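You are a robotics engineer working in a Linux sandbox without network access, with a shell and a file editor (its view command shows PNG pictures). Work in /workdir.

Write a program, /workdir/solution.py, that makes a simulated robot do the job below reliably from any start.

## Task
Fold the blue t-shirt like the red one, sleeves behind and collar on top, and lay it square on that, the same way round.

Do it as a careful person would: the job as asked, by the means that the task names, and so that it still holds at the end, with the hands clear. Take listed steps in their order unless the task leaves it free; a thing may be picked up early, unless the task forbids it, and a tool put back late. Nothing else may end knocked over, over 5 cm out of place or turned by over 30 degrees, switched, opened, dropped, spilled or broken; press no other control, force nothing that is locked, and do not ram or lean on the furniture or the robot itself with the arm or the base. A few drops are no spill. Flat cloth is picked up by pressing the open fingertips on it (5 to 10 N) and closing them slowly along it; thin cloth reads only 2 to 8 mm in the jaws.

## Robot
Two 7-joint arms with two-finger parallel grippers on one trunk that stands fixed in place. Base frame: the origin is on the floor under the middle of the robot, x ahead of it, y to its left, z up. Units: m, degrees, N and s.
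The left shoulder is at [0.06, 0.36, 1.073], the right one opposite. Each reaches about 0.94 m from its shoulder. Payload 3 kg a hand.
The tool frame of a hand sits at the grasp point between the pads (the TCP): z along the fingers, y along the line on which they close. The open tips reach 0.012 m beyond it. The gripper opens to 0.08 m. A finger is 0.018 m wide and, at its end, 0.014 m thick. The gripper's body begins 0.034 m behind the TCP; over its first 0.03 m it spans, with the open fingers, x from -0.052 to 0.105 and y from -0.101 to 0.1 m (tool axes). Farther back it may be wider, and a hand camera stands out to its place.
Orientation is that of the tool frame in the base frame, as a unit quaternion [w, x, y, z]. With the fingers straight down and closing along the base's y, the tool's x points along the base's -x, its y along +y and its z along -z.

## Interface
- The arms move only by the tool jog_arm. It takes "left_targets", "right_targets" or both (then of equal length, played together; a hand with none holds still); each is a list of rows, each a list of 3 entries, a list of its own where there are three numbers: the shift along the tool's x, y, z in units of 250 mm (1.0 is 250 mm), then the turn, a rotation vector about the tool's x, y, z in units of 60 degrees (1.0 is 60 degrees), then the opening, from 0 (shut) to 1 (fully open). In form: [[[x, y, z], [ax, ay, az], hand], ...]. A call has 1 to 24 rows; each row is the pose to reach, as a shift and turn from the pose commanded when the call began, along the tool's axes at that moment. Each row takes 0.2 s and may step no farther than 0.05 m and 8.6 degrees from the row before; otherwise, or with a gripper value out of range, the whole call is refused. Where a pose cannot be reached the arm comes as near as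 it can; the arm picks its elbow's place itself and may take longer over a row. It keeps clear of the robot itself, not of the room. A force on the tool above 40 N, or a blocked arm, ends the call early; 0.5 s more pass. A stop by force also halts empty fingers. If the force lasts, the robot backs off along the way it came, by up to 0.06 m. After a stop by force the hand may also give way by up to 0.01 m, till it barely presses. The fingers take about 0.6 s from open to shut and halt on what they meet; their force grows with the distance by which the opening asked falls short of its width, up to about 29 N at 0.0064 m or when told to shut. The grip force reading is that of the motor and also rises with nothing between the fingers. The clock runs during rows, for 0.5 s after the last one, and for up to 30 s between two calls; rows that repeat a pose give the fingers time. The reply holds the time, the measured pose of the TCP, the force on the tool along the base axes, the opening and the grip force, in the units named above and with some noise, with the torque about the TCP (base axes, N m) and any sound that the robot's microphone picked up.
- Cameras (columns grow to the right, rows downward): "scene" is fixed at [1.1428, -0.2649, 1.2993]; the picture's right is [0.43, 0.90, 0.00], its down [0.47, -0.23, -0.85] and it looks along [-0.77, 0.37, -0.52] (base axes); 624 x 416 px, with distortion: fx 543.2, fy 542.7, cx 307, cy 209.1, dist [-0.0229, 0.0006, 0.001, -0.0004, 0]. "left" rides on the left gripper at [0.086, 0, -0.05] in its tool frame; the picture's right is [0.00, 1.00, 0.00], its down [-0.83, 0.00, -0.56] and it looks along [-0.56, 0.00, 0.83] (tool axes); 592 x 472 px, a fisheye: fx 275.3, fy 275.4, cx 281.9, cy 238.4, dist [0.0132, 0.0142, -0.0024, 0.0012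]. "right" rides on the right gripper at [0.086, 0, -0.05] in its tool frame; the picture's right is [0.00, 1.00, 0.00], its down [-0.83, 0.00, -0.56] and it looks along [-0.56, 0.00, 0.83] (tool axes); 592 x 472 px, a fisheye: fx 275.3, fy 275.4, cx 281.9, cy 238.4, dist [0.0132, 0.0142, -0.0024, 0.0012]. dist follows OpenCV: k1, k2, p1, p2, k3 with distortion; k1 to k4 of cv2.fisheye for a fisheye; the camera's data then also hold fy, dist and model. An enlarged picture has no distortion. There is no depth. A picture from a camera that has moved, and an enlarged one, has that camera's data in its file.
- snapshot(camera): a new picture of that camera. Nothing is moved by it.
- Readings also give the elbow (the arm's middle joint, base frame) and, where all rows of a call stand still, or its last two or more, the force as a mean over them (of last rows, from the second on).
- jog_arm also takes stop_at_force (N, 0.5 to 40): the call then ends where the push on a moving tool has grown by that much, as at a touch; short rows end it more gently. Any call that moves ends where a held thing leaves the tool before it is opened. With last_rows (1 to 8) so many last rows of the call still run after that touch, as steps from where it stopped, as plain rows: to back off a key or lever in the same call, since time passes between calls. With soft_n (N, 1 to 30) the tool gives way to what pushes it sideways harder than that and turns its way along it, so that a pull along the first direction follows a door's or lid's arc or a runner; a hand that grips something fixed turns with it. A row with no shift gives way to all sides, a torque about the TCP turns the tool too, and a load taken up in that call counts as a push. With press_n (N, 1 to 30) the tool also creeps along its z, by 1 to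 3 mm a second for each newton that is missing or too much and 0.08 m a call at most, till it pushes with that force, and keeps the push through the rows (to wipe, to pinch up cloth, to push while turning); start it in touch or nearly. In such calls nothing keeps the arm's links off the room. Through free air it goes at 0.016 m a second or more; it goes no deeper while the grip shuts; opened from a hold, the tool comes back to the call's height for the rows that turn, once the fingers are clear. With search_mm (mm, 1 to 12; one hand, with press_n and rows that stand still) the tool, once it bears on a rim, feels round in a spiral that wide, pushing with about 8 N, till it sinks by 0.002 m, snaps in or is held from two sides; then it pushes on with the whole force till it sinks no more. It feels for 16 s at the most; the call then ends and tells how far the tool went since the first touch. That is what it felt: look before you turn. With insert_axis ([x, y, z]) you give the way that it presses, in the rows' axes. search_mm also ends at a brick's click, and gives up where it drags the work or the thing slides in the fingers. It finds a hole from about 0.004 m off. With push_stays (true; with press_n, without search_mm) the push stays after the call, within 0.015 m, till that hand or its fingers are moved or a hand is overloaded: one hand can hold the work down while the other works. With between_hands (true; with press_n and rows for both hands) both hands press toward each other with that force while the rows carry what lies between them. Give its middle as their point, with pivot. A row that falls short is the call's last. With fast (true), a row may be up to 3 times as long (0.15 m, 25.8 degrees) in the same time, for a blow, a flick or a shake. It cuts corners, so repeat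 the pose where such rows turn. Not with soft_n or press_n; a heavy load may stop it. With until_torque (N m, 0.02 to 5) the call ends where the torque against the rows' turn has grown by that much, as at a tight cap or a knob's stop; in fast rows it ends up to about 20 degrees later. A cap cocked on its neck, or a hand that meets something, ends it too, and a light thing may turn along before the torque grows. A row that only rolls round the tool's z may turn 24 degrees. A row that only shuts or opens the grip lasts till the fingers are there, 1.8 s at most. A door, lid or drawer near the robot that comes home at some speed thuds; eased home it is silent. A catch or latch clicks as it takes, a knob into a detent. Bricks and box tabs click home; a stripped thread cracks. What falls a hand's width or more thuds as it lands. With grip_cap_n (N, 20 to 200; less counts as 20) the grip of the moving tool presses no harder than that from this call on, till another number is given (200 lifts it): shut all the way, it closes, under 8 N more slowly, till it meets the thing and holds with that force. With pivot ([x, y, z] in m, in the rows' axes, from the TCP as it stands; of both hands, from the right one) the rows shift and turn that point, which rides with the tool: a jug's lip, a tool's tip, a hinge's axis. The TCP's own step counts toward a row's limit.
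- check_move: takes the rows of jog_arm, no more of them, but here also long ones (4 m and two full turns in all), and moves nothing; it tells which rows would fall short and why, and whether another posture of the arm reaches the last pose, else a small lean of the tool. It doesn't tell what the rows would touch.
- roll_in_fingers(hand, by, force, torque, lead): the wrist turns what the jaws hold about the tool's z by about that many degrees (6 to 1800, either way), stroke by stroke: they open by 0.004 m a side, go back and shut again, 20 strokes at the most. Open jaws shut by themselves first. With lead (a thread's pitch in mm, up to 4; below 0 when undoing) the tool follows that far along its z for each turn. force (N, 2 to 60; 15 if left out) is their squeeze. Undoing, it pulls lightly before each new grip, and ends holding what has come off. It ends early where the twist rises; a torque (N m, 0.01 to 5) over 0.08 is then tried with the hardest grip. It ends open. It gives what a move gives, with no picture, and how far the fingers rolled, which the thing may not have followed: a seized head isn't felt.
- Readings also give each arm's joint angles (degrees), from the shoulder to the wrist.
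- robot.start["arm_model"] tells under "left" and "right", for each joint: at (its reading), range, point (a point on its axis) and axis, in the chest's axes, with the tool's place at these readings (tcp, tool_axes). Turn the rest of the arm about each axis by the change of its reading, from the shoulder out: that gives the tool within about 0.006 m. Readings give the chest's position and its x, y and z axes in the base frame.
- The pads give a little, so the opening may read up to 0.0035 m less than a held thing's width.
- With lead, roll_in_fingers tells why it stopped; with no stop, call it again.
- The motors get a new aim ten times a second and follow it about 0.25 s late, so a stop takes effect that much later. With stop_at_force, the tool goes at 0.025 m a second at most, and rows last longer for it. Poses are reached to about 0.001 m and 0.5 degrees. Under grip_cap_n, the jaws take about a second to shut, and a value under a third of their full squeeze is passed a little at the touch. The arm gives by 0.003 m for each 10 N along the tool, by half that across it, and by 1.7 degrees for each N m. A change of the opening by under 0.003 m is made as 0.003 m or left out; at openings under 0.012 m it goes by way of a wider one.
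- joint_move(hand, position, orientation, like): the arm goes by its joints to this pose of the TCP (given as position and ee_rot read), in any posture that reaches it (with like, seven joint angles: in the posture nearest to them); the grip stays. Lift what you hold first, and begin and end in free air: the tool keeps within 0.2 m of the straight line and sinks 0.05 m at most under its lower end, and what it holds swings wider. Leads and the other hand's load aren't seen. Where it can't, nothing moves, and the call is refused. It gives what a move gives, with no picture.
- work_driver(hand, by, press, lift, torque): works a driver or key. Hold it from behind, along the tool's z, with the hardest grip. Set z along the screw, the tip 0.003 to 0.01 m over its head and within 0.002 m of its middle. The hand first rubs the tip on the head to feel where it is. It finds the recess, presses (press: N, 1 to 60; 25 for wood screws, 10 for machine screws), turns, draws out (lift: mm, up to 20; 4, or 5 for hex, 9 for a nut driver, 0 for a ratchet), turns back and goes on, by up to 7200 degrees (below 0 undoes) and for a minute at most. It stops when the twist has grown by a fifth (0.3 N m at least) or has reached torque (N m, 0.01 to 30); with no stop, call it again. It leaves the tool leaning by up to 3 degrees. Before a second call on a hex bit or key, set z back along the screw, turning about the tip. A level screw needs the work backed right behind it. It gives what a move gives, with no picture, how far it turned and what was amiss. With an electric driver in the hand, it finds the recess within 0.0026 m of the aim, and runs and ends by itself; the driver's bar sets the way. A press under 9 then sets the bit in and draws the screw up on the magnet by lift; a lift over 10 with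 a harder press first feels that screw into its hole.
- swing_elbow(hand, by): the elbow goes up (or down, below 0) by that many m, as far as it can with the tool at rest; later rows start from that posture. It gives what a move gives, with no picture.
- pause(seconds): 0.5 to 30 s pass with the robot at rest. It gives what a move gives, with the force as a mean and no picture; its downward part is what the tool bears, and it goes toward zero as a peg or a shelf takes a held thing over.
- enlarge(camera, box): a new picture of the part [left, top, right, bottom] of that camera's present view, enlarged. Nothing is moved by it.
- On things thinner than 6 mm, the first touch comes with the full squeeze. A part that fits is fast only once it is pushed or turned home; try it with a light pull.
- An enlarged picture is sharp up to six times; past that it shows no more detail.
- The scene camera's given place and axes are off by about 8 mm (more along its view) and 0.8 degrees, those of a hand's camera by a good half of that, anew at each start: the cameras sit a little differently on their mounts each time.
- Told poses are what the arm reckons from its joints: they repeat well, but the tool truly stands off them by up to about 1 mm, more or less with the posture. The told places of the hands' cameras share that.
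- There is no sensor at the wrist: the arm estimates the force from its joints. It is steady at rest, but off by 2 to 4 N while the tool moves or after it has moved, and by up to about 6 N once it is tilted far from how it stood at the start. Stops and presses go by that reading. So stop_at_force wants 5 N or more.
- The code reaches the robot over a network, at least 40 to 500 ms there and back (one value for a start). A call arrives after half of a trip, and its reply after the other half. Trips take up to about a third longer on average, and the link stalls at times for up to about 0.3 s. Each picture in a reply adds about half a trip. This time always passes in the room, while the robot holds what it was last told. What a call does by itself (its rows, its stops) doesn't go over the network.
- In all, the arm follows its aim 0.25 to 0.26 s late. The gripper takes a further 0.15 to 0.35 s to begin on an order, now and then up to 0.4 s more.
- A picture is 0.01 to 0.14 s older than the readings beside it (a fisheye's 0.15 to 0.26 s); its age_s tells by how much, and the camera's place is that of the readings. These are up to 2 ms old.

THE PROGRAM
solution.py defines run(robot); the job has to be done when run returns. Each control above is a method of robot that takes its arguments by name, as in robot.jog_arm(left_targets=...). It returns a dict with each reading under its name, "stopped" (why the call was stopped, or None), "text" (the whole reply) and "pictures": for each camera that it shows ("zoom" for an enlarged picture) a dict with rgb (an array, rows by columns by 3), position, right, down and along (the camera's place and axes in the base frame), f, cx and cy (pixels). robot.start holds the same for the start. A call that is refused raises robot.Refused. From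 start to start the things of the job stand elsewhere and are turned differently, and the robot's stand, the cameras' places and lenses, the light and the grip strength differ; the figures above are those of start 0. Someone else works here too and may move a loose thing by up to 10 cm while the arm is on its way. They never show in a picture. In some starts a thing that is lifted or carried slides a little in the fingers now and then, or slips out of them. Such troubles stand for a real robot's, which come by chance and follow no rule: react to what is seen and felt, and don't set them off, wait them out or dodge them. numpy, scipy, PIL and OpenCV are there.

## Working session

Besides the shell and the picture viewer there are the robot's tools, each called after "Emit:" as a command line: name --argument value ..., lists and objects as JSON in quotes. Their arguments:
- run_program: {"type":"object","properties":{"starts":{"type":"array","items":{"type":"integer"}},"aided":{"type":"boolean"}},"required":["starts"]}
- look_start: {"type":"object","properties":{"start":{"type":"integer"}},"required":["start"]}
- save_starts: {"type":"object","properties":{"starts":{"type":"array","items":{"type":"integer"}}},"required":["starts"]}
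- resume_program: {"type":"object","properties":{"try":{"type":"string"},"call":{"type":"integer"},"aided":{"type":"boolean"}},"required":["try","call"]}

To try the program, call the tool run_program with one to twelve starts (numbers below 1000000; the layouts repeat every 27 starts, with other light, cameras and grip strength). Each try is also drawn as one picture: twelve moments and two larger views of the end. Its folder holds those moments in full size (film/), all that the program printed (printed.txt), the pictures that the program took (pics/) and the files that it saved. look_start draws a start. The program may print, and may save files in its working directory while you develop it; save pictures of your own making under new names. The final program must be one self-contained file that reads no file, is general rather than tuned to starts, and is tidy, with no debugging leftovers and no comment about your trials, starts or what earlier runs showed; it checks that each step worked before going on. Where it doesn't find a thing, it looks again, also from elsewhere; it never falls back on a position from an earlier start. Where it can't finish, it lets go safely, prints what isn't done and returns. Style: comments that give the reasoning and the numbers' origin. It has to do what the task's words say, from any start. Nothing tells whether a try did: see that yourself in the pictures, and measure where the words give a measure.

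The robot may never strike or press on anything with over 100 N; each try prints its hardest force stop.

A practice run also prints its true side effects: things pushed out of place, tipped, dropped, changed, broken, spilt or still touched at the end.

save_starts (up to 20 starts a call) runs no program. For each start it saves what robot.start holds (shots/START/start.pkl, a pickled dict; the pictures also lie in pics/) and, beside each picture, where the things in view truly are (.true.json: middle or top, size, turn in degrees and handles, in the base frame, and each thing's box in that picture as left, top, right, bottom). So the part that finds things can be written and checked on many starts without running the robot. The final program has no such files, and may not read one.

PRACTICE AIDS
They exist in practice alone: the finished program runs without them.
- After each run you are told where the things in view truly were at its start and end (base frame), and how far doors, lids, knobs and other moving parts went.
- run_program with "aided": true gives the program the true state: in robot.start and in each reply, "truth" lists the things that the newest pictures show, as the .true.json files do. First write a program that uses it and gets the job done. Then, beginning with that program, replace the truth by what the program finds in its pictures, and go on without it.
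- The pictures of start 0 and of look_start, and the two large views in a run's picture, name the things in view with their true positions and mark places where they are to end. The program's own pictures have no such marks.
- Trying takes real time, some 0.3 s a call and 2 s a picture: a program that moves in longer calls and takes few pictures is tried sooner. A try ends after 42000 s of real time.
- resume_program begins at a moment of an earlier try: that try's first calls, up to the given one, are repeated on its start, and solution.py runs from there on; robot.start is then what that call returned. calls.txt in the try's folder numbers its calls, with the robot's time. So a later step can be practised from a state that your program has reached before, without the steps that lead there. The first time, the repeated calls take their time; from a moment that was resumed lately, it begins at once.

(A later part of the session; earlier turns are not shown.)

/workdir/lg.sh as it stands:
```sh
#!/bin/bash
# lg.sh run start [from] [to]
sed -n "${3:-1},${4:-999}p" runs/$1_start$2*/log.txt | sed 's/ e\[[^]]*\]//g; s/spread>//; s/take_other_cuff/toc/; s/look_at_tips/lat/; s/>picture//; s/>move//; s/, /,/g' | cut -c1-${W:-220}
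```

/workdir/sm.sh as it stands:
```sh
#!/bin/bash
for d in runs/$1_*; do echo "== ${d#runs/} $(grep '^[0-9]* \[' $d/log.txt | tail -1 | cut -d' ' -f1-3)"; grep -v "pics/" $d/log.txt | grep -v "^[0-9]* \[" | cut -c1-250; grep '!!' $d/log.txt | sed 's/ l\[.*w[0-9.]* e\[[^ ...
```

```bash
cd /workdir && cat src/d_plan.py
```

```text
# ---------------------------------------------------------------- planning

# A stroke lays held cloth down. Its rows: how far the hands are from their last place, along the way
# in which the cloth is to lie; the TCP's height; how far the finger tips are tilted that way.
# Spreading: the hem hangs beyond the table's edge and the body is drawn up over it, or else the
# hem is set down first and the rest is drawn out of it.
SPREAD_OVER_EDGE = [(-0.25, 0.40, 0), (-0.26, 0.18, 0), (-0.24, 0.14, 0), (-0.13, 0.09, 15), (0, 0.07, 25),
                    (0, 0.047, 25)]
SPREAD_ON_TOP = [(-0.28, 0.40, 0), (-0.28, 0.24, 0), (-0.25, 0.20, 0), (-0.13, 0.10, 15), (0, 0.07, 25),
                 (0, 0.047, 25)]
# Halving: collar and hem hang 0.22 below the hands, touch down together, and the hands go back by as much.
HALVE = [(0.24, 0.29, 30), (0.235, 0.222, 30), (0.075, 0.087, 25), (0, 0.027, 25)]
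# Stacking: the far sleeve touches down, the hands lay the far side out to the pile's far edge, then
# turn back over it. Going a little past that edge makes up for the cloth that the bend takes up.
STACK = [(0.038, 0.37, 0), (0.038, 0.335, 0), (0.128, 0.25, 0), (0.188, 0.19, 0), (0.158, 0.155, 10),
         (0.068, 0.075, 30), (0, 0.024, 30)]
HALF_HOLD = 0.137      # for halving, the hands are this far from the centre line: 0.02 within the seams
SIDE_HOLD = 0.094      # for stacking, this far: half the pile's width
PARCEL = 0.025         # thickness of the folded shirt
CHAIR = 0.22           # a chair's back may rise this far over the table
FEASIBLE = 3.0         # the cost above which a pose is taken to be out of reach

LEANS, TILTS = (a.ravel() for a in np.meshgrid([-28, -21, -14, -7, 0, 5, 10, 14], np.arange(-50, 51, 5)))
WRISTS = {h: orient(0, LEANS, SIGN[h] * TILTS) for h in HANDS}


def end_holds(length=LENGTH):
    """For stacking, the hands' distances from the fold: at both ends of the line that they lift.

    That line reaches 0.205, but the longer the collar's half, the shorter the hem's half below it.
    """
    return np.array([0.018, min(0.183, 0.42 - length)])


class Planner:
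    """Chooses where on the table each stage is done, and the hands' poses for it."""

    def __init__(self, table, pile):
        self.table, self.pile = table, pile

    def postures(self, hand, p, yaw, lean, tilt, pinch):
        """The 25 cheapest ways for a hand to be at p: costs, poses and balls."""
        pick = np.flatnonzero(TILTS == 0) if pinch else np.arange(len(TILTS))    # both tips must press
        rots = Rotation.from_euler('z', yaw, degrees=True).as_matrix() @ WRISTS[hand][pick]
        hull = p + HULL @ rots.transpose(0, 2, 1)
        body, off_pile = HULL[:, 2] < 0, self.pile.outside(hull)
        ground = np.where(off_pile < np.where(body, 0.02, 0.009), self.pile.top + 0.004, self.table.top)
        if not pinch:                         # a body that comes down on the parcel drags it along
            ground += PARCEL * body * (off_pile < 0)
        lift = np.maximum(ground + 0.002 - hull[..., 2], 0).max(1)
        places = p + lift[:, None] * UP * (not pinch)
        stretch, balls = arm_shape(hand, places, rots[:, :, 2])
        low = hull[..., 2] < self.table.top + CHAIR
        cost = (np.hypot(LEANS[pick] - lean, TILTS[pick] - tilt) / 80 + lift / (0.002 if pinch else 0.06)
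                + strain(hand, p, yaw, stretch) + 200 * (low * self.table.past_far_side(hull).clip(0)).max(1))
        best = np.argsort(cost)[:25]
        poses = [Pose(places[i], yaw, LEANS[pick[i]], SIGN[hand] * TILTS[pick[i]], 0.0) for i in best]
        return cost[best], poses, balls[best]

    def pair(self, ends, z, tilt=0.0, pinch=False):
        """Cost and poses for the hands at two points (left, right), facing each other.

        So turned, their jaws close across the line between them and their cameras are outside.
        """
        yaw, span = bearing(ends[0] - ends[1]), np.linalg.norm(ends[0] - ends[1])
        lean = 10 if span < 0.2 else 0        # leaning apart gives the wrists room
        (cl, pl, bl), (cr, pr, br) = (self.postures(h, at(end, z), yaw + 90 + 90 * SIGN[h], lean, tilt, pinch)
                                      for h, end in zip(HANDS, ends))
        gaps = np.linalg.norm(bl[:, None, :, None] - br[None, :, None], axis=-1) - BALL_RADII - BALL_RADII[:, None]
        gap = gaps.min((2, 3))
        cost = cl[:, None] + cr + 50 * np.maximum(0.04 - gap, 0) + 250 * np.maximum(0.02 - gap, 0)
        i, j = np.unravel_index(cost.argmin(), cost.shape)
        return cost[i, j], {'left': pl[i], 'right': pr[j]}

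    def stroke(self, rows, ends, way, floor):
        """Worst cost and stations of a stroke that ends with the hands at two points."""
        sense = np.sign(way @ unit(bearing(ends[0] - ends[1]) - 90))
        pairs = [self.pair(ends + offset * way, floor + height, sense * tilt) for offset, height, tilt in rows]
        costs = [cost for cost, _ in pairs]
        return (max(costs) + costs[-1]) / 2, [station for _, station in pairs]

    def carry(self, start, goal, z):
        """Stations that take a held line from two points to two others, level and at its length."""
        angles = [wrap(bearing(e[0] - e[1]), 90) for e in (start, goal)]
        span = np.linalg.norm(goal[0] - goal[1])
        stations = []
        for f in np.linspace(0, 1, 3 + int(abs(angles[1] - angles[0]) / 25))[:-1]:
            half = unit(angles[0] + f * (angles[1] - angles[0])) * span / 2
            stations.append(self.pair((1 - f) * start.mean(0) + f * goal.mean(0) + [half, -half], z)[1])
        return stations

    def spreading(self, frame, span):
        over_edge = (self.table.outside(frame.world([(-0.235, 0.16), (-0.235, -0.16)])) > 0).all()
        return self.stroke(SPREAD_OVER_EDGE if over_edge else SPREAD_ON_TOP,
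                           frame.world([(0, span / 2), (0, -span / 2)]), unit(frame.angle), self.table.top)

    def halving(self, frame):
        ends = frame.world([(0.005, HALF_HOLD + 0.002), (0.005, -HALF_HOLD - 0.002)])
        return self.stroke(HALVE, ends, unit(frame.angle), self.table.top)

    def pinching(self, ends, layers=1):
        return self.pair(ends, self.table.top + TIP + layers * LAYER, pinch=True)

    def stacking(self, side, order, length=LENGTH):
        # Let go, the held edge comes to lie 0.017 beyond the hands.
        along = (end_holds(length) + np.array([-0.0015, 0.0015]) - length / 2 + 0.007)[::order]
        ends = self.pile.frame.world([(a, side * (SIDE_HOLD - 0.017)) for a in along])
        return self.stroke(STACK, ends, -side * unit(self.pile.frame.angle + 90), self.pile.top)

    def stacking_costs(self):
        """For each choice of the held side (+1: the shirt's left in its frame) and of the hands' order."""
        return {(side, order): self.stacking(side, order)[0] for side in (1, -1) for order in (1, -1)}

    def slid(self, shift):
        return self.pile._replace(frame=self.pile.frame.moved(0, shift))

    def pile_shift(self):
        """How far to its left the pile has to be slid for both hands to reach it; mostly not at all."""
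        def cost(shift):
            pile = self.slid(shift)
            # Two ways to stack should be good: the doubled shirt may be out of reach for one.
            return (sorted(Planner(self.table, pile).stacking_costs().values())[1] + abs(shift)
                    + 100 * max(self.table.outside(pile.frame.origin) + pile.half[0], 0))
        if min(self.stacking_costs().values()) < FEASIBLE:
            return 0.0
        return min(0.02 * np.arange(-14, 15), key=cost)

    def pushing(self, shift, slant):
        """Hand and poses (clear of the pile, then at the end) to slide it with the open fingers on its side.

        The tips stand either side of the line through the pile's middle, so it can't turn, and 5 mm over
        the table, to take its lowest shirt along. A slant keeps the gripper's body off a shirt on top.
        """
        way, frame = np.sign(shift), self.pile.frame
        touch = -way * (self.pile.half[1] + TIP)
        places = [at(frame.world((0, touch + s)), self.table.top + TIP + 0.005) for s in (-0.025 * way, shift)]
        ways = []
        for hand, flip in product(HANDS, (-1,) if slant else (1, -1)):     # the camera must not dip
            yaw, lean = frame.angle + 90 * way * flip, slant * flip
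            cost = max(strain(hand, p, yaw, arm_shape(hand, p, orient(yaw, lean)[:, 2])[0])
                       + abs(wrap(yaw - easy_yaw(hand, p))) / 300 for p in places)
            ways.append((cost, hand, [Pose(p, yaw, lean, 0, 1.0) for p in places]))
        return min(ways, key=lambda way: way[0])[1:]

    def side_hold(self, frame, stacking_costs, length=LENGTH):
        """The cheapest way to take the doubled shirt and stack it: cost, side, order, the two points."""
        ways = []
        for (side, order), cost in stacking_costs.items():
            if cost < min(stacking_costs.values()) + 1.5:
                ends = frame.world([(a, side * SIDE_HOLD) for a in end_holds(length)[::order]])
                ways.append((cost + self.pinching(ends, 2)[0], side, order, ends))
        return min(ways, key=lambda way: way[0])

    def search(self, rough, exact):
        """The best frame on the table: all are weighed roughly, the most promising exactly."""
        grid = [np.arange(-h, h, 0.015) for h in self.table.half]
        origins = self.table.frame.world(np.stack(np.meshgrid(*grid), -1).reshape(-1, 2))
        angles = [a for a in wrap(self.table.frame.angle + np.arange(0, 360, 7.5)) if abs(a) < 95]
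        costs = np.array([rough(lambda points, a=a: origins[:, None] + Frame(0, a).world(points)) for a in angles])
        lying, reaching = costs[:, 0], costs[:, 1]
        found = []
        for n in np.argsort(lying + reaching, axis=None)[:400]:
            i, j = np.unravel_index(n, lying.shape)
            frame = Frame(origins[j], angles[i])
            found.append((lying[i, j] + exact(frame), frame))
        return min(found, key=lambda f: f[0])

    def hindrance(self, points, off_table, on_pile, shift=0.0):
        """Cost of cloth at these points, by the metre that it lies off the table or in the pile's way."""
        room = np.min([self.slid(f * shift).outside(points) for f in ((0, 0.5, 1) if shift else (0,))], 0)
        return (off_table * np.maximum(self.table.outside(points, corner=0.08) + 0.015, 0).max(1)
                + on_pile * np.maximum(0.02 - room, 0).max(1))

    def far_off(self, ends, easy):
        """Rough cost of the hands' (left, right) distance from their shoulders."""
        reach = np.linalg.norm(ends - [SHOULDER[h][:2] for h in HANDS], axis=-1)
        return (8 * np.maximum(reach - easy, 0) + 8 * np.maximum(0.38 - reach, 0)).sum(1)

    def in_the_room(self, points):
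        """Cost of hands that leave the table, except towards the robot: other furniture may be there."""
        out = self.table.outside(points)
        away = self.table.outside(1.1 * points) > out
        return (30 * np.maximum(out - 0.02, 0) * away + 30 * np.maximum(0.27 - points[..., 0], 0)).max(1)

    def place_to_spread(self):
        """Where the line between the sleeves' tips is to come down."""
        def rough(world):
            over = self.table.outside(world([(-0.235, 0.16), (-0.235, -0.16)]))
            lying = (self.hindrance(world(patch(-0.15, 0, 0.16)), 60, 60)
                     + self.hindrance(world(patch(-0.06, 0.01, 0.235)), 5, 10)
                     + self.hindrance(world(patch(-0.3, -0.15, 0.16)), 0, 10)
                     + 0.5 * (over.min(1) < 0) + 3 * np.ptp(np.maximum(over, -0.08), axis=1)
                     + 10 * np.maximum(over.max(1) - 0.05, 0)
                     + self.in_the_room(world(patch(-0.27, 0, 0.22))))
            return lying, (self.far_off(world([(0, 0.22), (0, -0.22)]), 0.8)
                           + self.far_off(world([(-0.27, 0.22), (-0.27, -0.22)]), 0.8)
                           + 2 * self.far_off(world([(-0.1, HALF_HOLD), (-0.1, -HALF_HOLD)]), 0.76))

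        def exact(frame):
            # The shirt comes to rest within about 0.02 of its place, and must be in reach there.
            return self.spreading(frame, 0.445)[0] + max(
                self.pinching(frame.world([(-0.09, s + HALF_HOLD), (-0.09, s - HALF_HOLD)]))[0]
                for s in (0.012, -0.012))
        return self.search(rough, exact)

    def place_to_halve(self, shift):
        """Where the middle of the fold is to come down, out of the way of a pile that is to be slid."""
        stacking_costs = Planner(self.table, self.slid(shift)).stacking_costs()

        def rough(world):
            # What lies between the lines to lift it by must be flat; sides and sleeves matter less.
            lying = (self.hindrance(world(patch(0, 0.23, 0.11)), 60, 60, shift)
                     + self.hindrance(world(patch(0, 0.22, 0.16)), 10, 25, shift)
                     + self.hindrance(world(patch(0.04, 0.25, 0.2)), 3, 10, shift))
            holds = [self.far_off(world([(a, side * SIDE_HOLD) for a in end_holds()[::order]]), 0.73) + cost
                     for (side, order), cost in stacking_costs.items()]
            return lying, self.far_off(world([(0.24, HALF_HOLD), (0.24, -HALF_HOLD)]), 0.8) + np.min(holds, 0)

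        def exact(frame):
            return (self.halving(frame)[0] + self.side_hold(frame.moved(0.01), stacking_costs)[0]
                    + abs(wrap(frame.angle - self.pile.frame.angle)) / 300)
        return self.search(rough, exact)


def bare_spot(table, things, hands=HANDS):
    """A place on the table, in easy reach, well clear of its edges and of the things."""
    grid = np.stack(np.meshgrid(*[np.arange(-h, h, 0.02) for h in table.half]), -1).reshape(-1, 2)
    xy = table.frame.world(grid)
    room = np.min([-table.outside(xy, 0.08), -table.past_far_side(xy) - 0.1]
                  + [np.linalg.norm(xy - t, axis=1) - 0.13 for t in things], 0)
    reach = np.min([np.linalg.norm(xy - SHOULDER[h][:2], axis=1) for h in hands], 0)
    return xy[np.argmax(np.minimum(room, 0.15) - np.maximum(np.abs(reach - 0.55) - 0.17, 0) - 0.01 * reach)]


def patch(back, front, half_width):
    """Points on the outline of a stretch of the shirt, no more than 0.06 apart."""
    return [(a, y) for a in np.linspace(back, front, 5) for y in np.linspace(-half_width, half_width, 9)
            if a in (back, front) or abs(y) == half_width]
```

```bash
cd /workdir && ./sm.sh 029 | grep -v "^tips\|^mounts"
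```

```text
== 029_start437 128 [2646] t=251.2
doubled: 0.238 long, fold 0.060 below the print, collar at [ 0.162 -0.004]
parcel: edges off by [-0.022  0.002  0.002  0.001], size by [ 0.024 -0.   ], collar by -0.014, sticks out by 0.008, fills 0.85 of its rectangle
The blue shirt lies folded on the red one.
== 029_start439 304 [5300] t=569.6
doubled: 0.249 long, fold 0.072 below the print, collar at [ 0.174 -0.005]
parcel: edges off by [-0.022 -0.     0.009  0.002], size by [0.031 0.003], collar by -0.014, sticks out by 0.009, fills 0.85 of its rectangle
Mishap in the step "check": the parcel is not neat.
the pile has been moved
Mishap in the step "halve": the spread shirt does not lie flat.
Not done: the blue shirt does not lie neatly folded on the red one.
139 [2582] t=294.6 return_pile>slide_pile>travel>move n10F  !! left hand out of reach, approached as far as the arm can: row 3 (row 3: the arm is stretched; short by 0.012 m and 12.0 degrees)
142 [2585] t=298.1 return_pile>slide_pile>travel>move>move n8F  !! left hand out of reach, approached as far as the arm can: row 1 (row 1: the arm is stretched; short by 0.015 m and 16.0 degrees)
149 [2596] t=311.1 return_pile>slide_pile>travel>move n6F  !! left hand out of reach, approached as far as the arm can: row 6 (row 6: the arm is stretched; short by 0.027 m and 7.0 degrees)
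152 [2599] t=315.5 return_pile>slide_pile>travel>move>move n1  !! left hand out of reach, approached as far as the arm can: row 1 (row 1: the arm is stretched; short by 0.025 m and 6.0 degrees)
165 [2994] t=339.2 spread>take_cuff>take>stay n2 !! stopped in row 1 (left hand): the held thing left the tool; the commanded pose is now the measured one
291 [5287] t=549.4 return_pile>slide_pile>travel>move n9F  !! left hand out of reach, approached as far as the arm can: row 2 (row 2: the arm is stretched; short by 0.015 m and 13.0 degrees)
294 [5289] t=553.8 return_pile>slide_pile>travel>move>move n8F  !! left hand out of reach, approached as far as the arm can: row 1 (row 1: the arm is stretched; short by 0.018 m and 16.0 degrees)
301 [5298] t=565.8 return_pile>slide_pile>travel>move n6F  !! left hand out of reach, approached as far as the arm can: row 5 (row 5: the arm is stretched; short by 0.069 m and 14.0 degrees)
304 [5300] t=569.6 return_pile>slide_pile>travel>move>move n2F  !! left hand out of reach, approached as far as the arm can: row 1 (row 1: the arm is stretched; short by 0.072 m and 14.0 degrees)
== 029_start444 140 [3363] t=276.3
doubled: 0.232 long, fold 0.054 below the print, collar at [0.158 0.005]
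parcel: edges off by [ 0.    -0.007  0.006 -0.002], size by [0.005 0.006], collar by 0.001, sticks out by 0.003, fills 0.93 of its rectangle
The blue shirt lies folded on the red one.
== 029_start447 127 [3003] t=280.8
doubled: 0.233 long, fold 0.060 below the print, collar at [ 0.162 -0.003]
parcel: edges off by [-0.006 -0.009  0.004  0.001], size by [0.01  0.009], collar by -0.003, sticks out by 0.003, fills 0.90 of its rectangle
The blue shirt lies folded on the red one.
== 029_start449 124 [2480] t=227.2
doubled: 0.225 long, fold 0.054 below the print, collar at [ 0.158 -0.   ]
parcel: edges off by [-0.     0.001  0.003  0.007], size by [0.003 0.006], collar by 0.000, sticks out by 0.003, fills 0.94 of its rectangle
The blue shirt lies folded on the red one.
== 029_start450 119 [2589] t=227.1
doubled: 0.227 long, fold 0.050 below the print, collar at [ 0.154 -0.002]
parcel: edges off by [0.002 0.014 0.004 0.   ], size by [ 0.002 -0.014], collar by -0.005, sticks out by 0.005, fills 0.93 of its rectangle
The blue shirt lies folded on the red one.
== 029_start451 120 [2745] t=235.1
doubled: 0.227 long, fold 0.053 below the print, collar at [ 0.156 -0.004]
parcel: edges off by [-0.004  0.001  0.     0.005], size by [0.004 0.003], collar by -0.010, sticks out by 0.004, fills 0.90 of its rectangle
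The blue shirt lies folded on the red one.
== 029_start453 135 [2765] t=259.9
doubled: 0.226 long, fold 0.054 below the print, collar at [ 0.158 -0.002]
parcel: edges off by [ 0.     0.003  0.005 -0.   ], size by [ 0.004 -0.004], collar by -0.004, sticks out by 0.002, fills 0.94 of its rectangle
The blue shirt lies folded on the red one.
== 029_start454 132 [2459] t=256.8
doubled: 0.227 long, fold 0.050 below the print, collar at [ 0.154 -0.001]
parcel: edges off by [0.001 0.001 0.006 0.001], size by [0.005 0.   ], collar by 0.002, sticks out by 0.004, fills 0.92 of its rectangle
The blue shirt lies folded on the red one.
== 029_start456 123 [2655] t=227.5
doubled: 0.234 long, fold 0.057 below the print, collar at [ 0.16  -0.007]
parcel: edges off by [-0.001 -0.01   0.004  0.001], size by [0.005 0.011], collar by 0.005, sticks out by 0.003, fills 0.92 of its rectangle
The blue shirt lies folded on the red one.
== 029_start466 159 [3184] t=340.8
Mishap in the step "spread": the left hand has lost the shirt.
doubled: 0.235 long, fold 0.059 below the print, collar at [ 0.163 -0.004]
parcel: edges off by [-0.008 -0.008  0.005  0.005], size by [0.013 0.013], collar by -0.002, sticks out by 0.004, fills 0.85 of its rectangle
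The blue shirt lies folded on the red one.
57 [275] t=116.0 spread>take_cuff>take>stay n2 !! stopped in row 1 (left hand): the force on the tool passed its limit at 40 N (the readings are from after the stop); the commanded pose is now the measured one
141 [2672] t=300.6 stack>move n9  !! left hand out of reach, approached as far as the arm can: row 9 (row 9: the arm would meet the other arm; short by 0.022 m and 0.0 degrees)
== 029_start493 189 [3239] t=382.2
doubled: 0.224 long, fold 0.051 below the print, collar at [ 0.154 -0.002]
parcel: edges off by [-0.001 -0.004  0.002  0.009], size by [0.002 0.012], collar by 0.000, sticks out by 0.007, fills 0.86 of its rectangle
Mishap in the step "return_pile": a move fell short by 0.217 (out of reach).
Mishap in the step "return_pile": a move fell short by 0.216 (out of reach).
Not done: the pile is not back in its place.
119 [2371] t=259.6 stack>carry_and_lay>move n24F  !! right hand out of reach, approached as far as the arm can: row 20 (row 20: the arm would meet the other arm; short by 0.02 m and 7.0 degrees)
122 [2533] t=265.5 stack>carry_and_lay>move>move n9  !! right hand out of reach, approached as far as the arm can: row 8 (row 8: the arm would meet the other arm; short by 0.003 m and 1.0 degrees)
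136 [3033] t=293.7 return_pile>slide_pile>travel>move n24  !! left hand out of reach, approached as far as the arm can: row 23 (row 23: the arm is stretched; short by 0.008 m and 0.0 degrees)
137 [3087] t=296.0 return_pile>slide_pile>move n20 !! stopped in row 8 (left hand): the force on the tool passed its limit at 40 N (the readings are from after the stop); the commanded pose is now the measured one
149 [3195] t=320.8 return_pile>slide_pile>travel>move n12F  !! left hand out of reach, approached as far as the arm can: row 5 (row 5: the arm is stretched; short by 0.023 m and 17.0 degrees)
152 [3198] t=324.1 return_pile>slide_pile>travel>move>move n8F  !! left hand out of reach, approached as far as the arm can: row 1 (row 1: the arm is stretched; short by 0.022 m and 17.0 degrees)
159 [3206] t=336.6 return_pile>slide_pile>travel>move n5F  !! left hand out of reach, approached as far as the arm can: row 3 (row 3: the arm is stretched; short by 0.015 m and 3.0 degrees)
162 [3208] t=340.9 return_pile>slide_pile>travel>move>move n2F  !! left hand out of reach, approached as far as the arm can: row 1 (row 1: the arm is stretched; short by 0.078 m and 18.0 degrees)
171 [3220] t=355.1 return_pile>slide_pile>travel>move n12F  !! left hand out of reach, approached as far as the arm can: row 4 (row 4: the arm is stretched; short by 0.005 m and 4.0 degrees)
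174 [3223] t=358.9 return_pile>slide_pile>travel>move>move n8F  !! left hand out of reach, approached as far as the arm can: row 1 (row 1: the arm is stretched; short by 0.021 m and 17.0 degrees)
181 [3231] t=370.9 return_pile>slide_pile>travel>move n5F  !! left hand out of reach, approached as far as the arm can: row 3 (row 3: the arm is stretched; short by 0.015 m and 3.0 degrees)
184 [3234] t=374.5 return_pile>slide_pile>travel>move>move n3F  !! left hand out of reach, approached as far as the arm can: row 1 (row 1: the arm is stretched; short by 0.05 m and 11.0 degrees)
```

```bash
cd /workdir && cat fin.py t22.py; W=330 ./lg.sh 029 493 140 175 | cut -c1-330
```

```text
"""final look of each unaided try: python3 fin.py run"""
from dev import *
import sys
ims=[]
for d in sorted(glob.glob(f'runs/{sys.argv[1]}_*')):
    f=sorted(glob.glob(d+'/pics/*.png'))[-1]
    a=cv2.imread(f); p=load(f)
    m=F.is_blue(p['rgb'])
    try:
        b,_=F.main_blob(m); y,x=np.argwhere(b).mean(0).astype(int)
    except Exception: y,x=236,296
    y=np.clip(y,120,472-120); x=np.clip(x,120,592-120)
    a=cv2.resize(a[y-120:y+120,x-120:x+120],(400,400),interpolation=cv2.INTER_CUBIC)
    cv2.putText(a,d.split('start')[1],(3,14),0,0.5,(0,255,255),1); ims.append(a)
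mont.mont(ims,'tmp/a.jpg',4,400,400)
from dev import *
st=pickle.load(open('runs/023_start115/state.pkl','rb')); P0=st['planner']
pile=P0.pile._replace(frame=F.Frame(np.array([0.780,0.404]),-6.0))
P=F.Planner(P0.table,pile); print('shift',P.pile_shift())
for sh in (-0.24,-0.26,-0.28,-0.3):
    Q=F.Planner(P.table,P.slid(sh)); sc=Q.stacking_costs()
    c,fr=P.place_to_halve(sh); h=Q.side_hold(fr.moved(0.01),sc)
    print(sh,{k:round(float(v),2) for k,v in sc.items() if v<4},round(c,2),fr.origin.round(3),fr.angle,round(h[0],2),h[1:3],[[(int(q.lean),int(q.roll),round(float(q.p[2]),3)) for q in s.values()] for s in Q.stacking(*h[1:3])[1][-2:]])
136 [3033] t=293.7 return_pile>slide_pile>travel n24 l[0.724,0.01,0.763] F-0.9 w0.08 r[0.363,-0.572,1.091] F-1.5 w0.08  !! left hand out of reach,approached as far as the arm can: row 23 (row 23: the arm is stretched; short by 0.008 m and 0.0 degrees)
137 [3087] t=296.0 return_pile>slide_pile n20 l[0.742,0.091,0.764] F1.3 w0.08 r[0.363,-0.572,1.091] F-2.3 w0.08 !! stopped in row 8 (left hand): the force on the tool passed its limit at 40 N (the readings are from after the stop); the commanded pose is now the measured one
138 [3098] t=297.2 return_pile>slide_pile n1 l[0.736,0.066,0.764] F-2.0 w0.08 r[0.363,-0.572,1.091] F-2.2 w0.08 
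139 [3100] t=299.9 return_pile>look_at_pile>look>travel n4F l[0.75,0.129,1.015] F-1.1 w0.08 r[0.363,-0.572,1.09] F-3.9 w0.08 
140 [3101] t=301.2 return_pile>look_at_pile>look>pause n0 l[0.75,0.129,1.015] F-0.5 w0.08 r[0.363,-0.572,1.09] F-3.8 w0.08 
   141 pics/171_left.png return_pile>look_at_pile>look [[0.859,0.213,0.773],[0.858,0.16,0.773],[0.805,0.19,0.779],[0.773,0.158,0.796]] [0.872,0.178,0.78] 0.27 0.808
142 [3103] t=303.1 return_pile>slide_pile>travel n2F l[0.763,0.119,0.952] F-1.0 w0.08 r[0.363,-0.572,1.09] F-1.4 w0.08 
143 [3107] t=308.9 return_pile>slide_pile>travel n24 l[0.738,0.074,0.746] F-0.6 w0.08 r[0.363,-0.572,1.09] F-1.8 w0.08 
144 [3181] t=313.1 return_pile>slide_pile n16 l[0.798,0.291,0.746] F-0.8 w0.08 r[0.363,-0.572,1.09] F-1.8 w0.08 
145 [3189] t=314.3 return_pile>slide_pile n1 l[0.792,0.267,0.747] F-1.8 w0.08 r[0.363,-0.572,1.09] F-1.7 w0.08 
146 [3191] t=316.3 return_pile>look_at_pile>look>travel n5F l[0.779,0.344,1.016] F-0.2 w0.08 r[0.364,-0.571,1.09] F-1.8 w0.08 
147 [3192] t=317.7 return_pile>look_at_pile>look>pause n0 l[0.78,0.343,1.016] F0.7 w0.08 r[0.364,-0.572,1.09] F-1.2 w0.08 
   148 pics/179_left.png return_pile>look_at_pile>look [[0.922,0.421,0.773],[0.919,0.369,0.773],[0.867,0.401,0.779],[0.834,0.371,0.796]] [0.933,0.386,0.78] 0.27 0.808
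149 [3195] t=320.8 return_pile>slide_pile>travel n12F l[0.817,0.422,0.994] F-2.1 w0.08 r[0.363,-0.572,1.09] F-1.9 w0.08  !! left hand out of reach,approached as far as the arm can: row 5 (row 5: the arm is stretched; short by 0.023 m and 17.0 degrees)
150 [3196] t=321.9 return_pile>slide_pile>travel>raise_elbows n0 l[0.817,0.422,0.994] F-2.6 w0.08 r[0.363,-0.572,1.09] F-2.0 w0.08 
151 [3197] t=323.1 return_pile>slide_pile>travel>raise_elbows n0 l[0.817,0.422,0.994] F-2.6 w0.08 r[0.363,-0.572,1.09] F-2.0 w0.08 
152 [3198] t=324.1 return_pile>slide_pile>travel>move n8F l[0.816,0.422,0.993] F-1.5 w0.08 r[0.363,-0.572,1.09] F-2.3 w0.08  !! left hand out of reach,approached as far as the arm can: row 1 (row 1: the arm is stretched; short by 0.022 m and 17.0 degrees)
153 [3198] t=325.2 return_pile>slide_pile>travel>part_arms n1 l[0.816,0.422,0.993] F-1.0 w0.08 r[0.363,-0.572,1.09] F-2.1 w0.08 
154 [3199] t=326.3 return_pile>slide_pile>travel>part_arms>raise_elbows n0 l[0.816,0.423,0.993] F-1.0 w0.08 r[0.363,-0.572,1.09] F-2.0 w0.08 
155 [3201] t=329.3 return_pile>slide_pile>travel>part_arms n7F l[0.364,0.573,1.09] F-0.4 w0.08 r[0.364,-0.572,1.09] F-1.2 w0.08 
156 [3202] t=330.8 return_pile>slide_pile>travel>part_arms>raise_elbows n0 l[0.364,0.574,1.091] F-0.6 w0.08 r[0.363,-0.573,1.09] F-2.2 w0.08 
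157 [3203] t=331.9 return_pile>slide_pile>travel>reach_out>raise_elbows n0 l[0.364,0.574,1.091] F-0.6 w0.08 r[0.363,-0.573,1.09] F-2.1 w0.08 
158 [3205] t=334.3 return_pile>slide_pile>travel>reach_out n4F l[0.599,0.42,1.062] F0.7 w0.08 r[0.363,-0.572,1.09] F-1.5 w0.08 
159 [3206] t=336.6 return_pile>slide_pile>travel n5F l[0.764,0.51,0.999] F-0.9 w0.08 r[0.364,-0.572,1.09] F-2.6 w0.08  !! left hand out of reach,approached as far as the arm can: row 3 (row 3: the arm is stretched; short by 0.015 m and 3.0 degrees)
160 [3207] t=337.7 return_pile>slide_pile>travel>raise_elbows n0 l[0.764,0.51,1.0] F0.0 w0.08 r[0.363,-0.572,1.09] F-3.0 w0.08 
161 [3207] t=338.8 return_pile>slide_pile>travel>raise_elbows n0 l[0.764,0.51,1.0] F0.0 w0.08 r[0.363,-0.572,1.09] F-2.8 w0.08 
162 [3208] t=340.9 return_pile>slide_pile>travel>move n2F l[0.766,0.508,0.998] F0.4 w0.08 r[0.363,-0.573,1.09] F-2.3 w0.08  !! left hand out of reach,approached as far as the arm can: row 1 (row 1: the arm is stretched; short by 0.078 m and 18.0 degrees)
Mishap in the step "return_pile": a move fell short by 0.217 (out of reach).
163 [3209] t=341.9 put_down>stay n1 l[0.766,0.508,0.998] F0.8 w0.08 r[0.363,-0.573,1.09] F-2.3 w0.08 
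164 [3210] t=343.0 put_down>part_arms n1 l[0.766,0.508,0.998] F0.6 w0.08 r[0.363,-0.572,1.09] F-2.5 w0.08 
165 [3211] t=344.1 put_down>part_arms>raise_elbows n0 l[0.766,0.508,0.998] F0.8 w0.08 r[0.363,-0.572,1.09] F-2.7 w0.08 
166 [3213] t=347.2 put_down>part_arms n6F l[0.362,0.574,1.09] F0.4 w0.08 r[0.363,-0.571,1.09] F-2.9 w0.08 
167 [3213] t=348.3 put_down>part_arms>raise_elbows n0 l[0.363,0.573,1.09] F-0.5 w0.08 r[0.363,-0.572,1.09] F-2.2 w0.08 
168 [3215] t=351.0 return_pile>look_at_pile>look>travel n8F l[0.791,0.362,1.015] F0.0 w0.08 r[0.363,-0.572,1.09] F-1.1 w0.08 
169 [3216] t=352.3 return_pile>look_at_pile>look>pause n0 l[0.791,0.364,1.016] F0.7 w0.08 r[0.363,-0.572,1.09] F-0.8 w0.08 
   170 pics/203_left.png return_pile>look_at_pile>look [[0.922,0.421,0.773],[0.919,0.369,0.773],[0.867,0.401,0.779],[0.834,0.371,0.796]] [0.933,0.386,0.78] 0.27 0.808
```

```bash
cd /workdir && python3 fin.py 029; cat wrap.py hooks.py
```

```text
"""dev wrapper: logs calls and truth"""
import sys, os, time, traceback, pickle, glob, types, numpy as np
class Spy:
    def __init__(s, robot): s._r=robot; s.start=robot.start; s.Refused=robot.Refused; s.t0=time.time(); s.n=0; s.log=[]
    def __getattr__(s,name):
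        f=getattr(s._r,name)
        def call(**kw):
            r=f(**kw); s.n+=1
            st=[x.name for x in traceback.extract_stack()[:-1] if x.filename=='fold'][1:]
            st='>'.join(x for x in st if x[0]!='<' and x not in('play',))
            if name=='check_move': return r
            if name=='snapshot':
                t=[t for t in r.get('truth',[]) if 'blue' in t['name']]
                fn=sorted(glob.glob('pics/*.png'))[-1]
                print(f'   {s.n} {fn} {st}',*( [t[0]['own_corners'],t[0]['neck'],t[0]['lies_open'],t[0]['top_z']] if t else []))
                s.log.append((fn,st,{k:v for k,v in r.items() if k!='pictures'}))
                pickle.dump(s.log,open('snaps.pkl','wb'))
            else:
                n=len(kw.get('left_targets') or kw.get('right_targets') or [])
                extra=[l for l in r['text'].split('\n') if ':' not in l or 'short' in l]
                print(f"{s.n} [{time.time()-s.t0:.0f}] t={r['t']} {st} n{n}{'F' if kw.get('fast') else ''}",*[f"{h[0]}{np.round(r[h+'_position'],3).tolist()} F{r[h+'_force'][2]} w{r[h+'_width']} e{np.round(r[h+'_elbow'],2).tolist()+np.round(r[h+'_joint angles'][:2]).astype(int).tolist()}" for h in ('left','right')],('!! '+str(r['stopped'])) if r['stopped'] else '',*['!! '+e for e in extra if e.strip()])
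            return r
        return call
def main(robot, source, hook=None):
    sys.stdout=open('log.txt','w',buffering=1)
    open('fold_used.py','w').write(source)
    F=types.ModuleType('fold'); sys.modules['fold']=F
    try:
        exec(compile(source,'fold','exec'),F.__dict__)
        k=int(os.getcwd().split('start')[-1].split('_')[0]); init=F.Folder.__init__
        def keep(self,r): init(self,r); F.me=self
        F.Folder.__init__=keep
        spy=Spy(robot)
        if not (hook and hook(F,spy,k)): F.run(spy)
    except Exception: print(traceback.format_exc())
    try: pickle.dump({a:b for a,b in F.me.__dict__.items() if a not in('arms','survey_pics')},open('state.pkl','wb'))
    except Exception as e: print(e)
    sys.stdout=sys.__stdout__
import numpy as np
def once(F,name,after):
    orig=getattr(F.Folder,name); st={'n':0}
    def g(self,*a,**k):
        r=orig(self,*a,**k); st['n']+=1
        after(self,st['n'])
        return r
    setattr(F.Folder,name,g)
def inject(F,what):
    def fail(self,n):
        if n==1: raise F.Failed('INJECTED '+what)
    if what in('spread','halve','stack'): once(F,what,fail)
    if what in('slip_halve','slip_stack'):
        def slip(self,n):
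            if n==(1 if what=='slip_halve' else 2):
                h='left' if what=='slip_halve' else 'right'
                self.arms.stay({h:[0.6]}); self.arms.pause(1); self.arms.stay({h:[0]}); self.check_hold()
        once(F,'carry_and_lay',slip)
    if what=='drop':
        def drop(self,n):
            if n==1:
                h=[h for h in F.HANDS if self.arms.grip[h]==0][0]
                raise F.Failed('INJECTED while hanging')
        once(F,'hang',drop)
    if what=='wrong':
        def setlay(self,n):
            if n==1: self.lay=(self.lay[0],False); raise F.Failed('INJECTED wrong side')
        once(F,'spread',setlay)
def push_test(F,robot,f):
    a=f.arms; pile=f.planner.pile
    print('pile',pile)
    def red():
        r=robot.snapshot(camera='scene'); print([t for t in r['truth'] if 'blue' not in t['name']])
    red()
    yaw=pile.frame.angle-90
    P=lambda y,z,lean:F.Pose(F.at(pile.frame.world((0,y)),f.level+z),yaw,lean,0,1.0)
    f.travel({'left':P(0.125,0.022,0),'right':f.rest('right')})
    a.picture('left')
    for y in (0.10,0.07):
        a.move([{'left':P(y,0.022,0)}],step=0.01,slack=0.01); print(a.reply['left_force'])
    a.picture('left'); red()
    a.move([{'left':P(0.04,0.022,0)}],step=0.012,slack=0.01); print(a.reply['left_force'])
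    a.picture('left'); red()
    a.move([{'left':P(0.06,0.022,0)}],step=0.012,slack=0.01)
    f.part_arms()
def survey_test(F,robot,k):
    import pickle
    f=F.Folder(robot); a=f.arms; pics=[]
    orig=a.picture
    def pic(c):
        p=orig(c); pics.append((c,p)); return p
    a.picture=pic
    try: f.survey()
    except F.Failed as e: print('survey failed',e); f.part_arms()
    pickle.dump((pics,a.mounts,f.level),open('pics.pkl','wb'))
    return f
def reach_test(F,f):
    a=f.arms; f.part_arms()
    for holder in F.HANDS:
        taker=F.OTHER[holder]
        hook=F.Pose(np.array([0.49,0.1*F.SIGN[holder],f.level+0.69]),-57*F.SIGN[holder],0,0,1.0)
        a.move([{holder:hook}],step=0.08,turn=18)
        f.reach_out(taker)
        for heading in (92,80,104,116,92,80,104,116):
            try: a.move([{taker:f.side_pose(hook.p-0.48*F.UP,-F.SIGN[taker]*heading,0.31)}],step=0.07,turn=16,slack=0.06,resumes=0)
            except F.Failed as e: print('heading',heading,e)
            print(taker,heading,a.reply[taker+'_joint angles'])
        f.part_arms()
    for h in F.HANDS:
        f.reach_out(h); print('before',a.reply[h+'_joint angles']); a.unwind(h); print('after',a.reply[h+'_joint angles'],a.reply['text'][:300])
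        try:
            a.reply=a.robot.joint_move(hand=h,position=a.position(h).tolist(),orientation=list(a.reply[h+'_ee_rot']),like=[0,10,0,*a.reply[h+'_joint angles'][3:]])
        except a.robot.Refused as e: print('refused',e)
        f.part_arms()

def slide_test(F,f,robot):
    def red():
        r=robot.snapshot(camera='scene'); print([(t['centre'],t['yaw']) for t in r['truth'] if 'folded' in t['name']],f.planner.pile.frame)
    f.look_at_pile(); red(); f.home=f.planner.pile.frame.origin
    sh=f.planner.pile_shift(); print('shift',sh)
    f.slide_pile(np.array([-0.01,-0.04]),0); red(); f.return_pile(); red()
```

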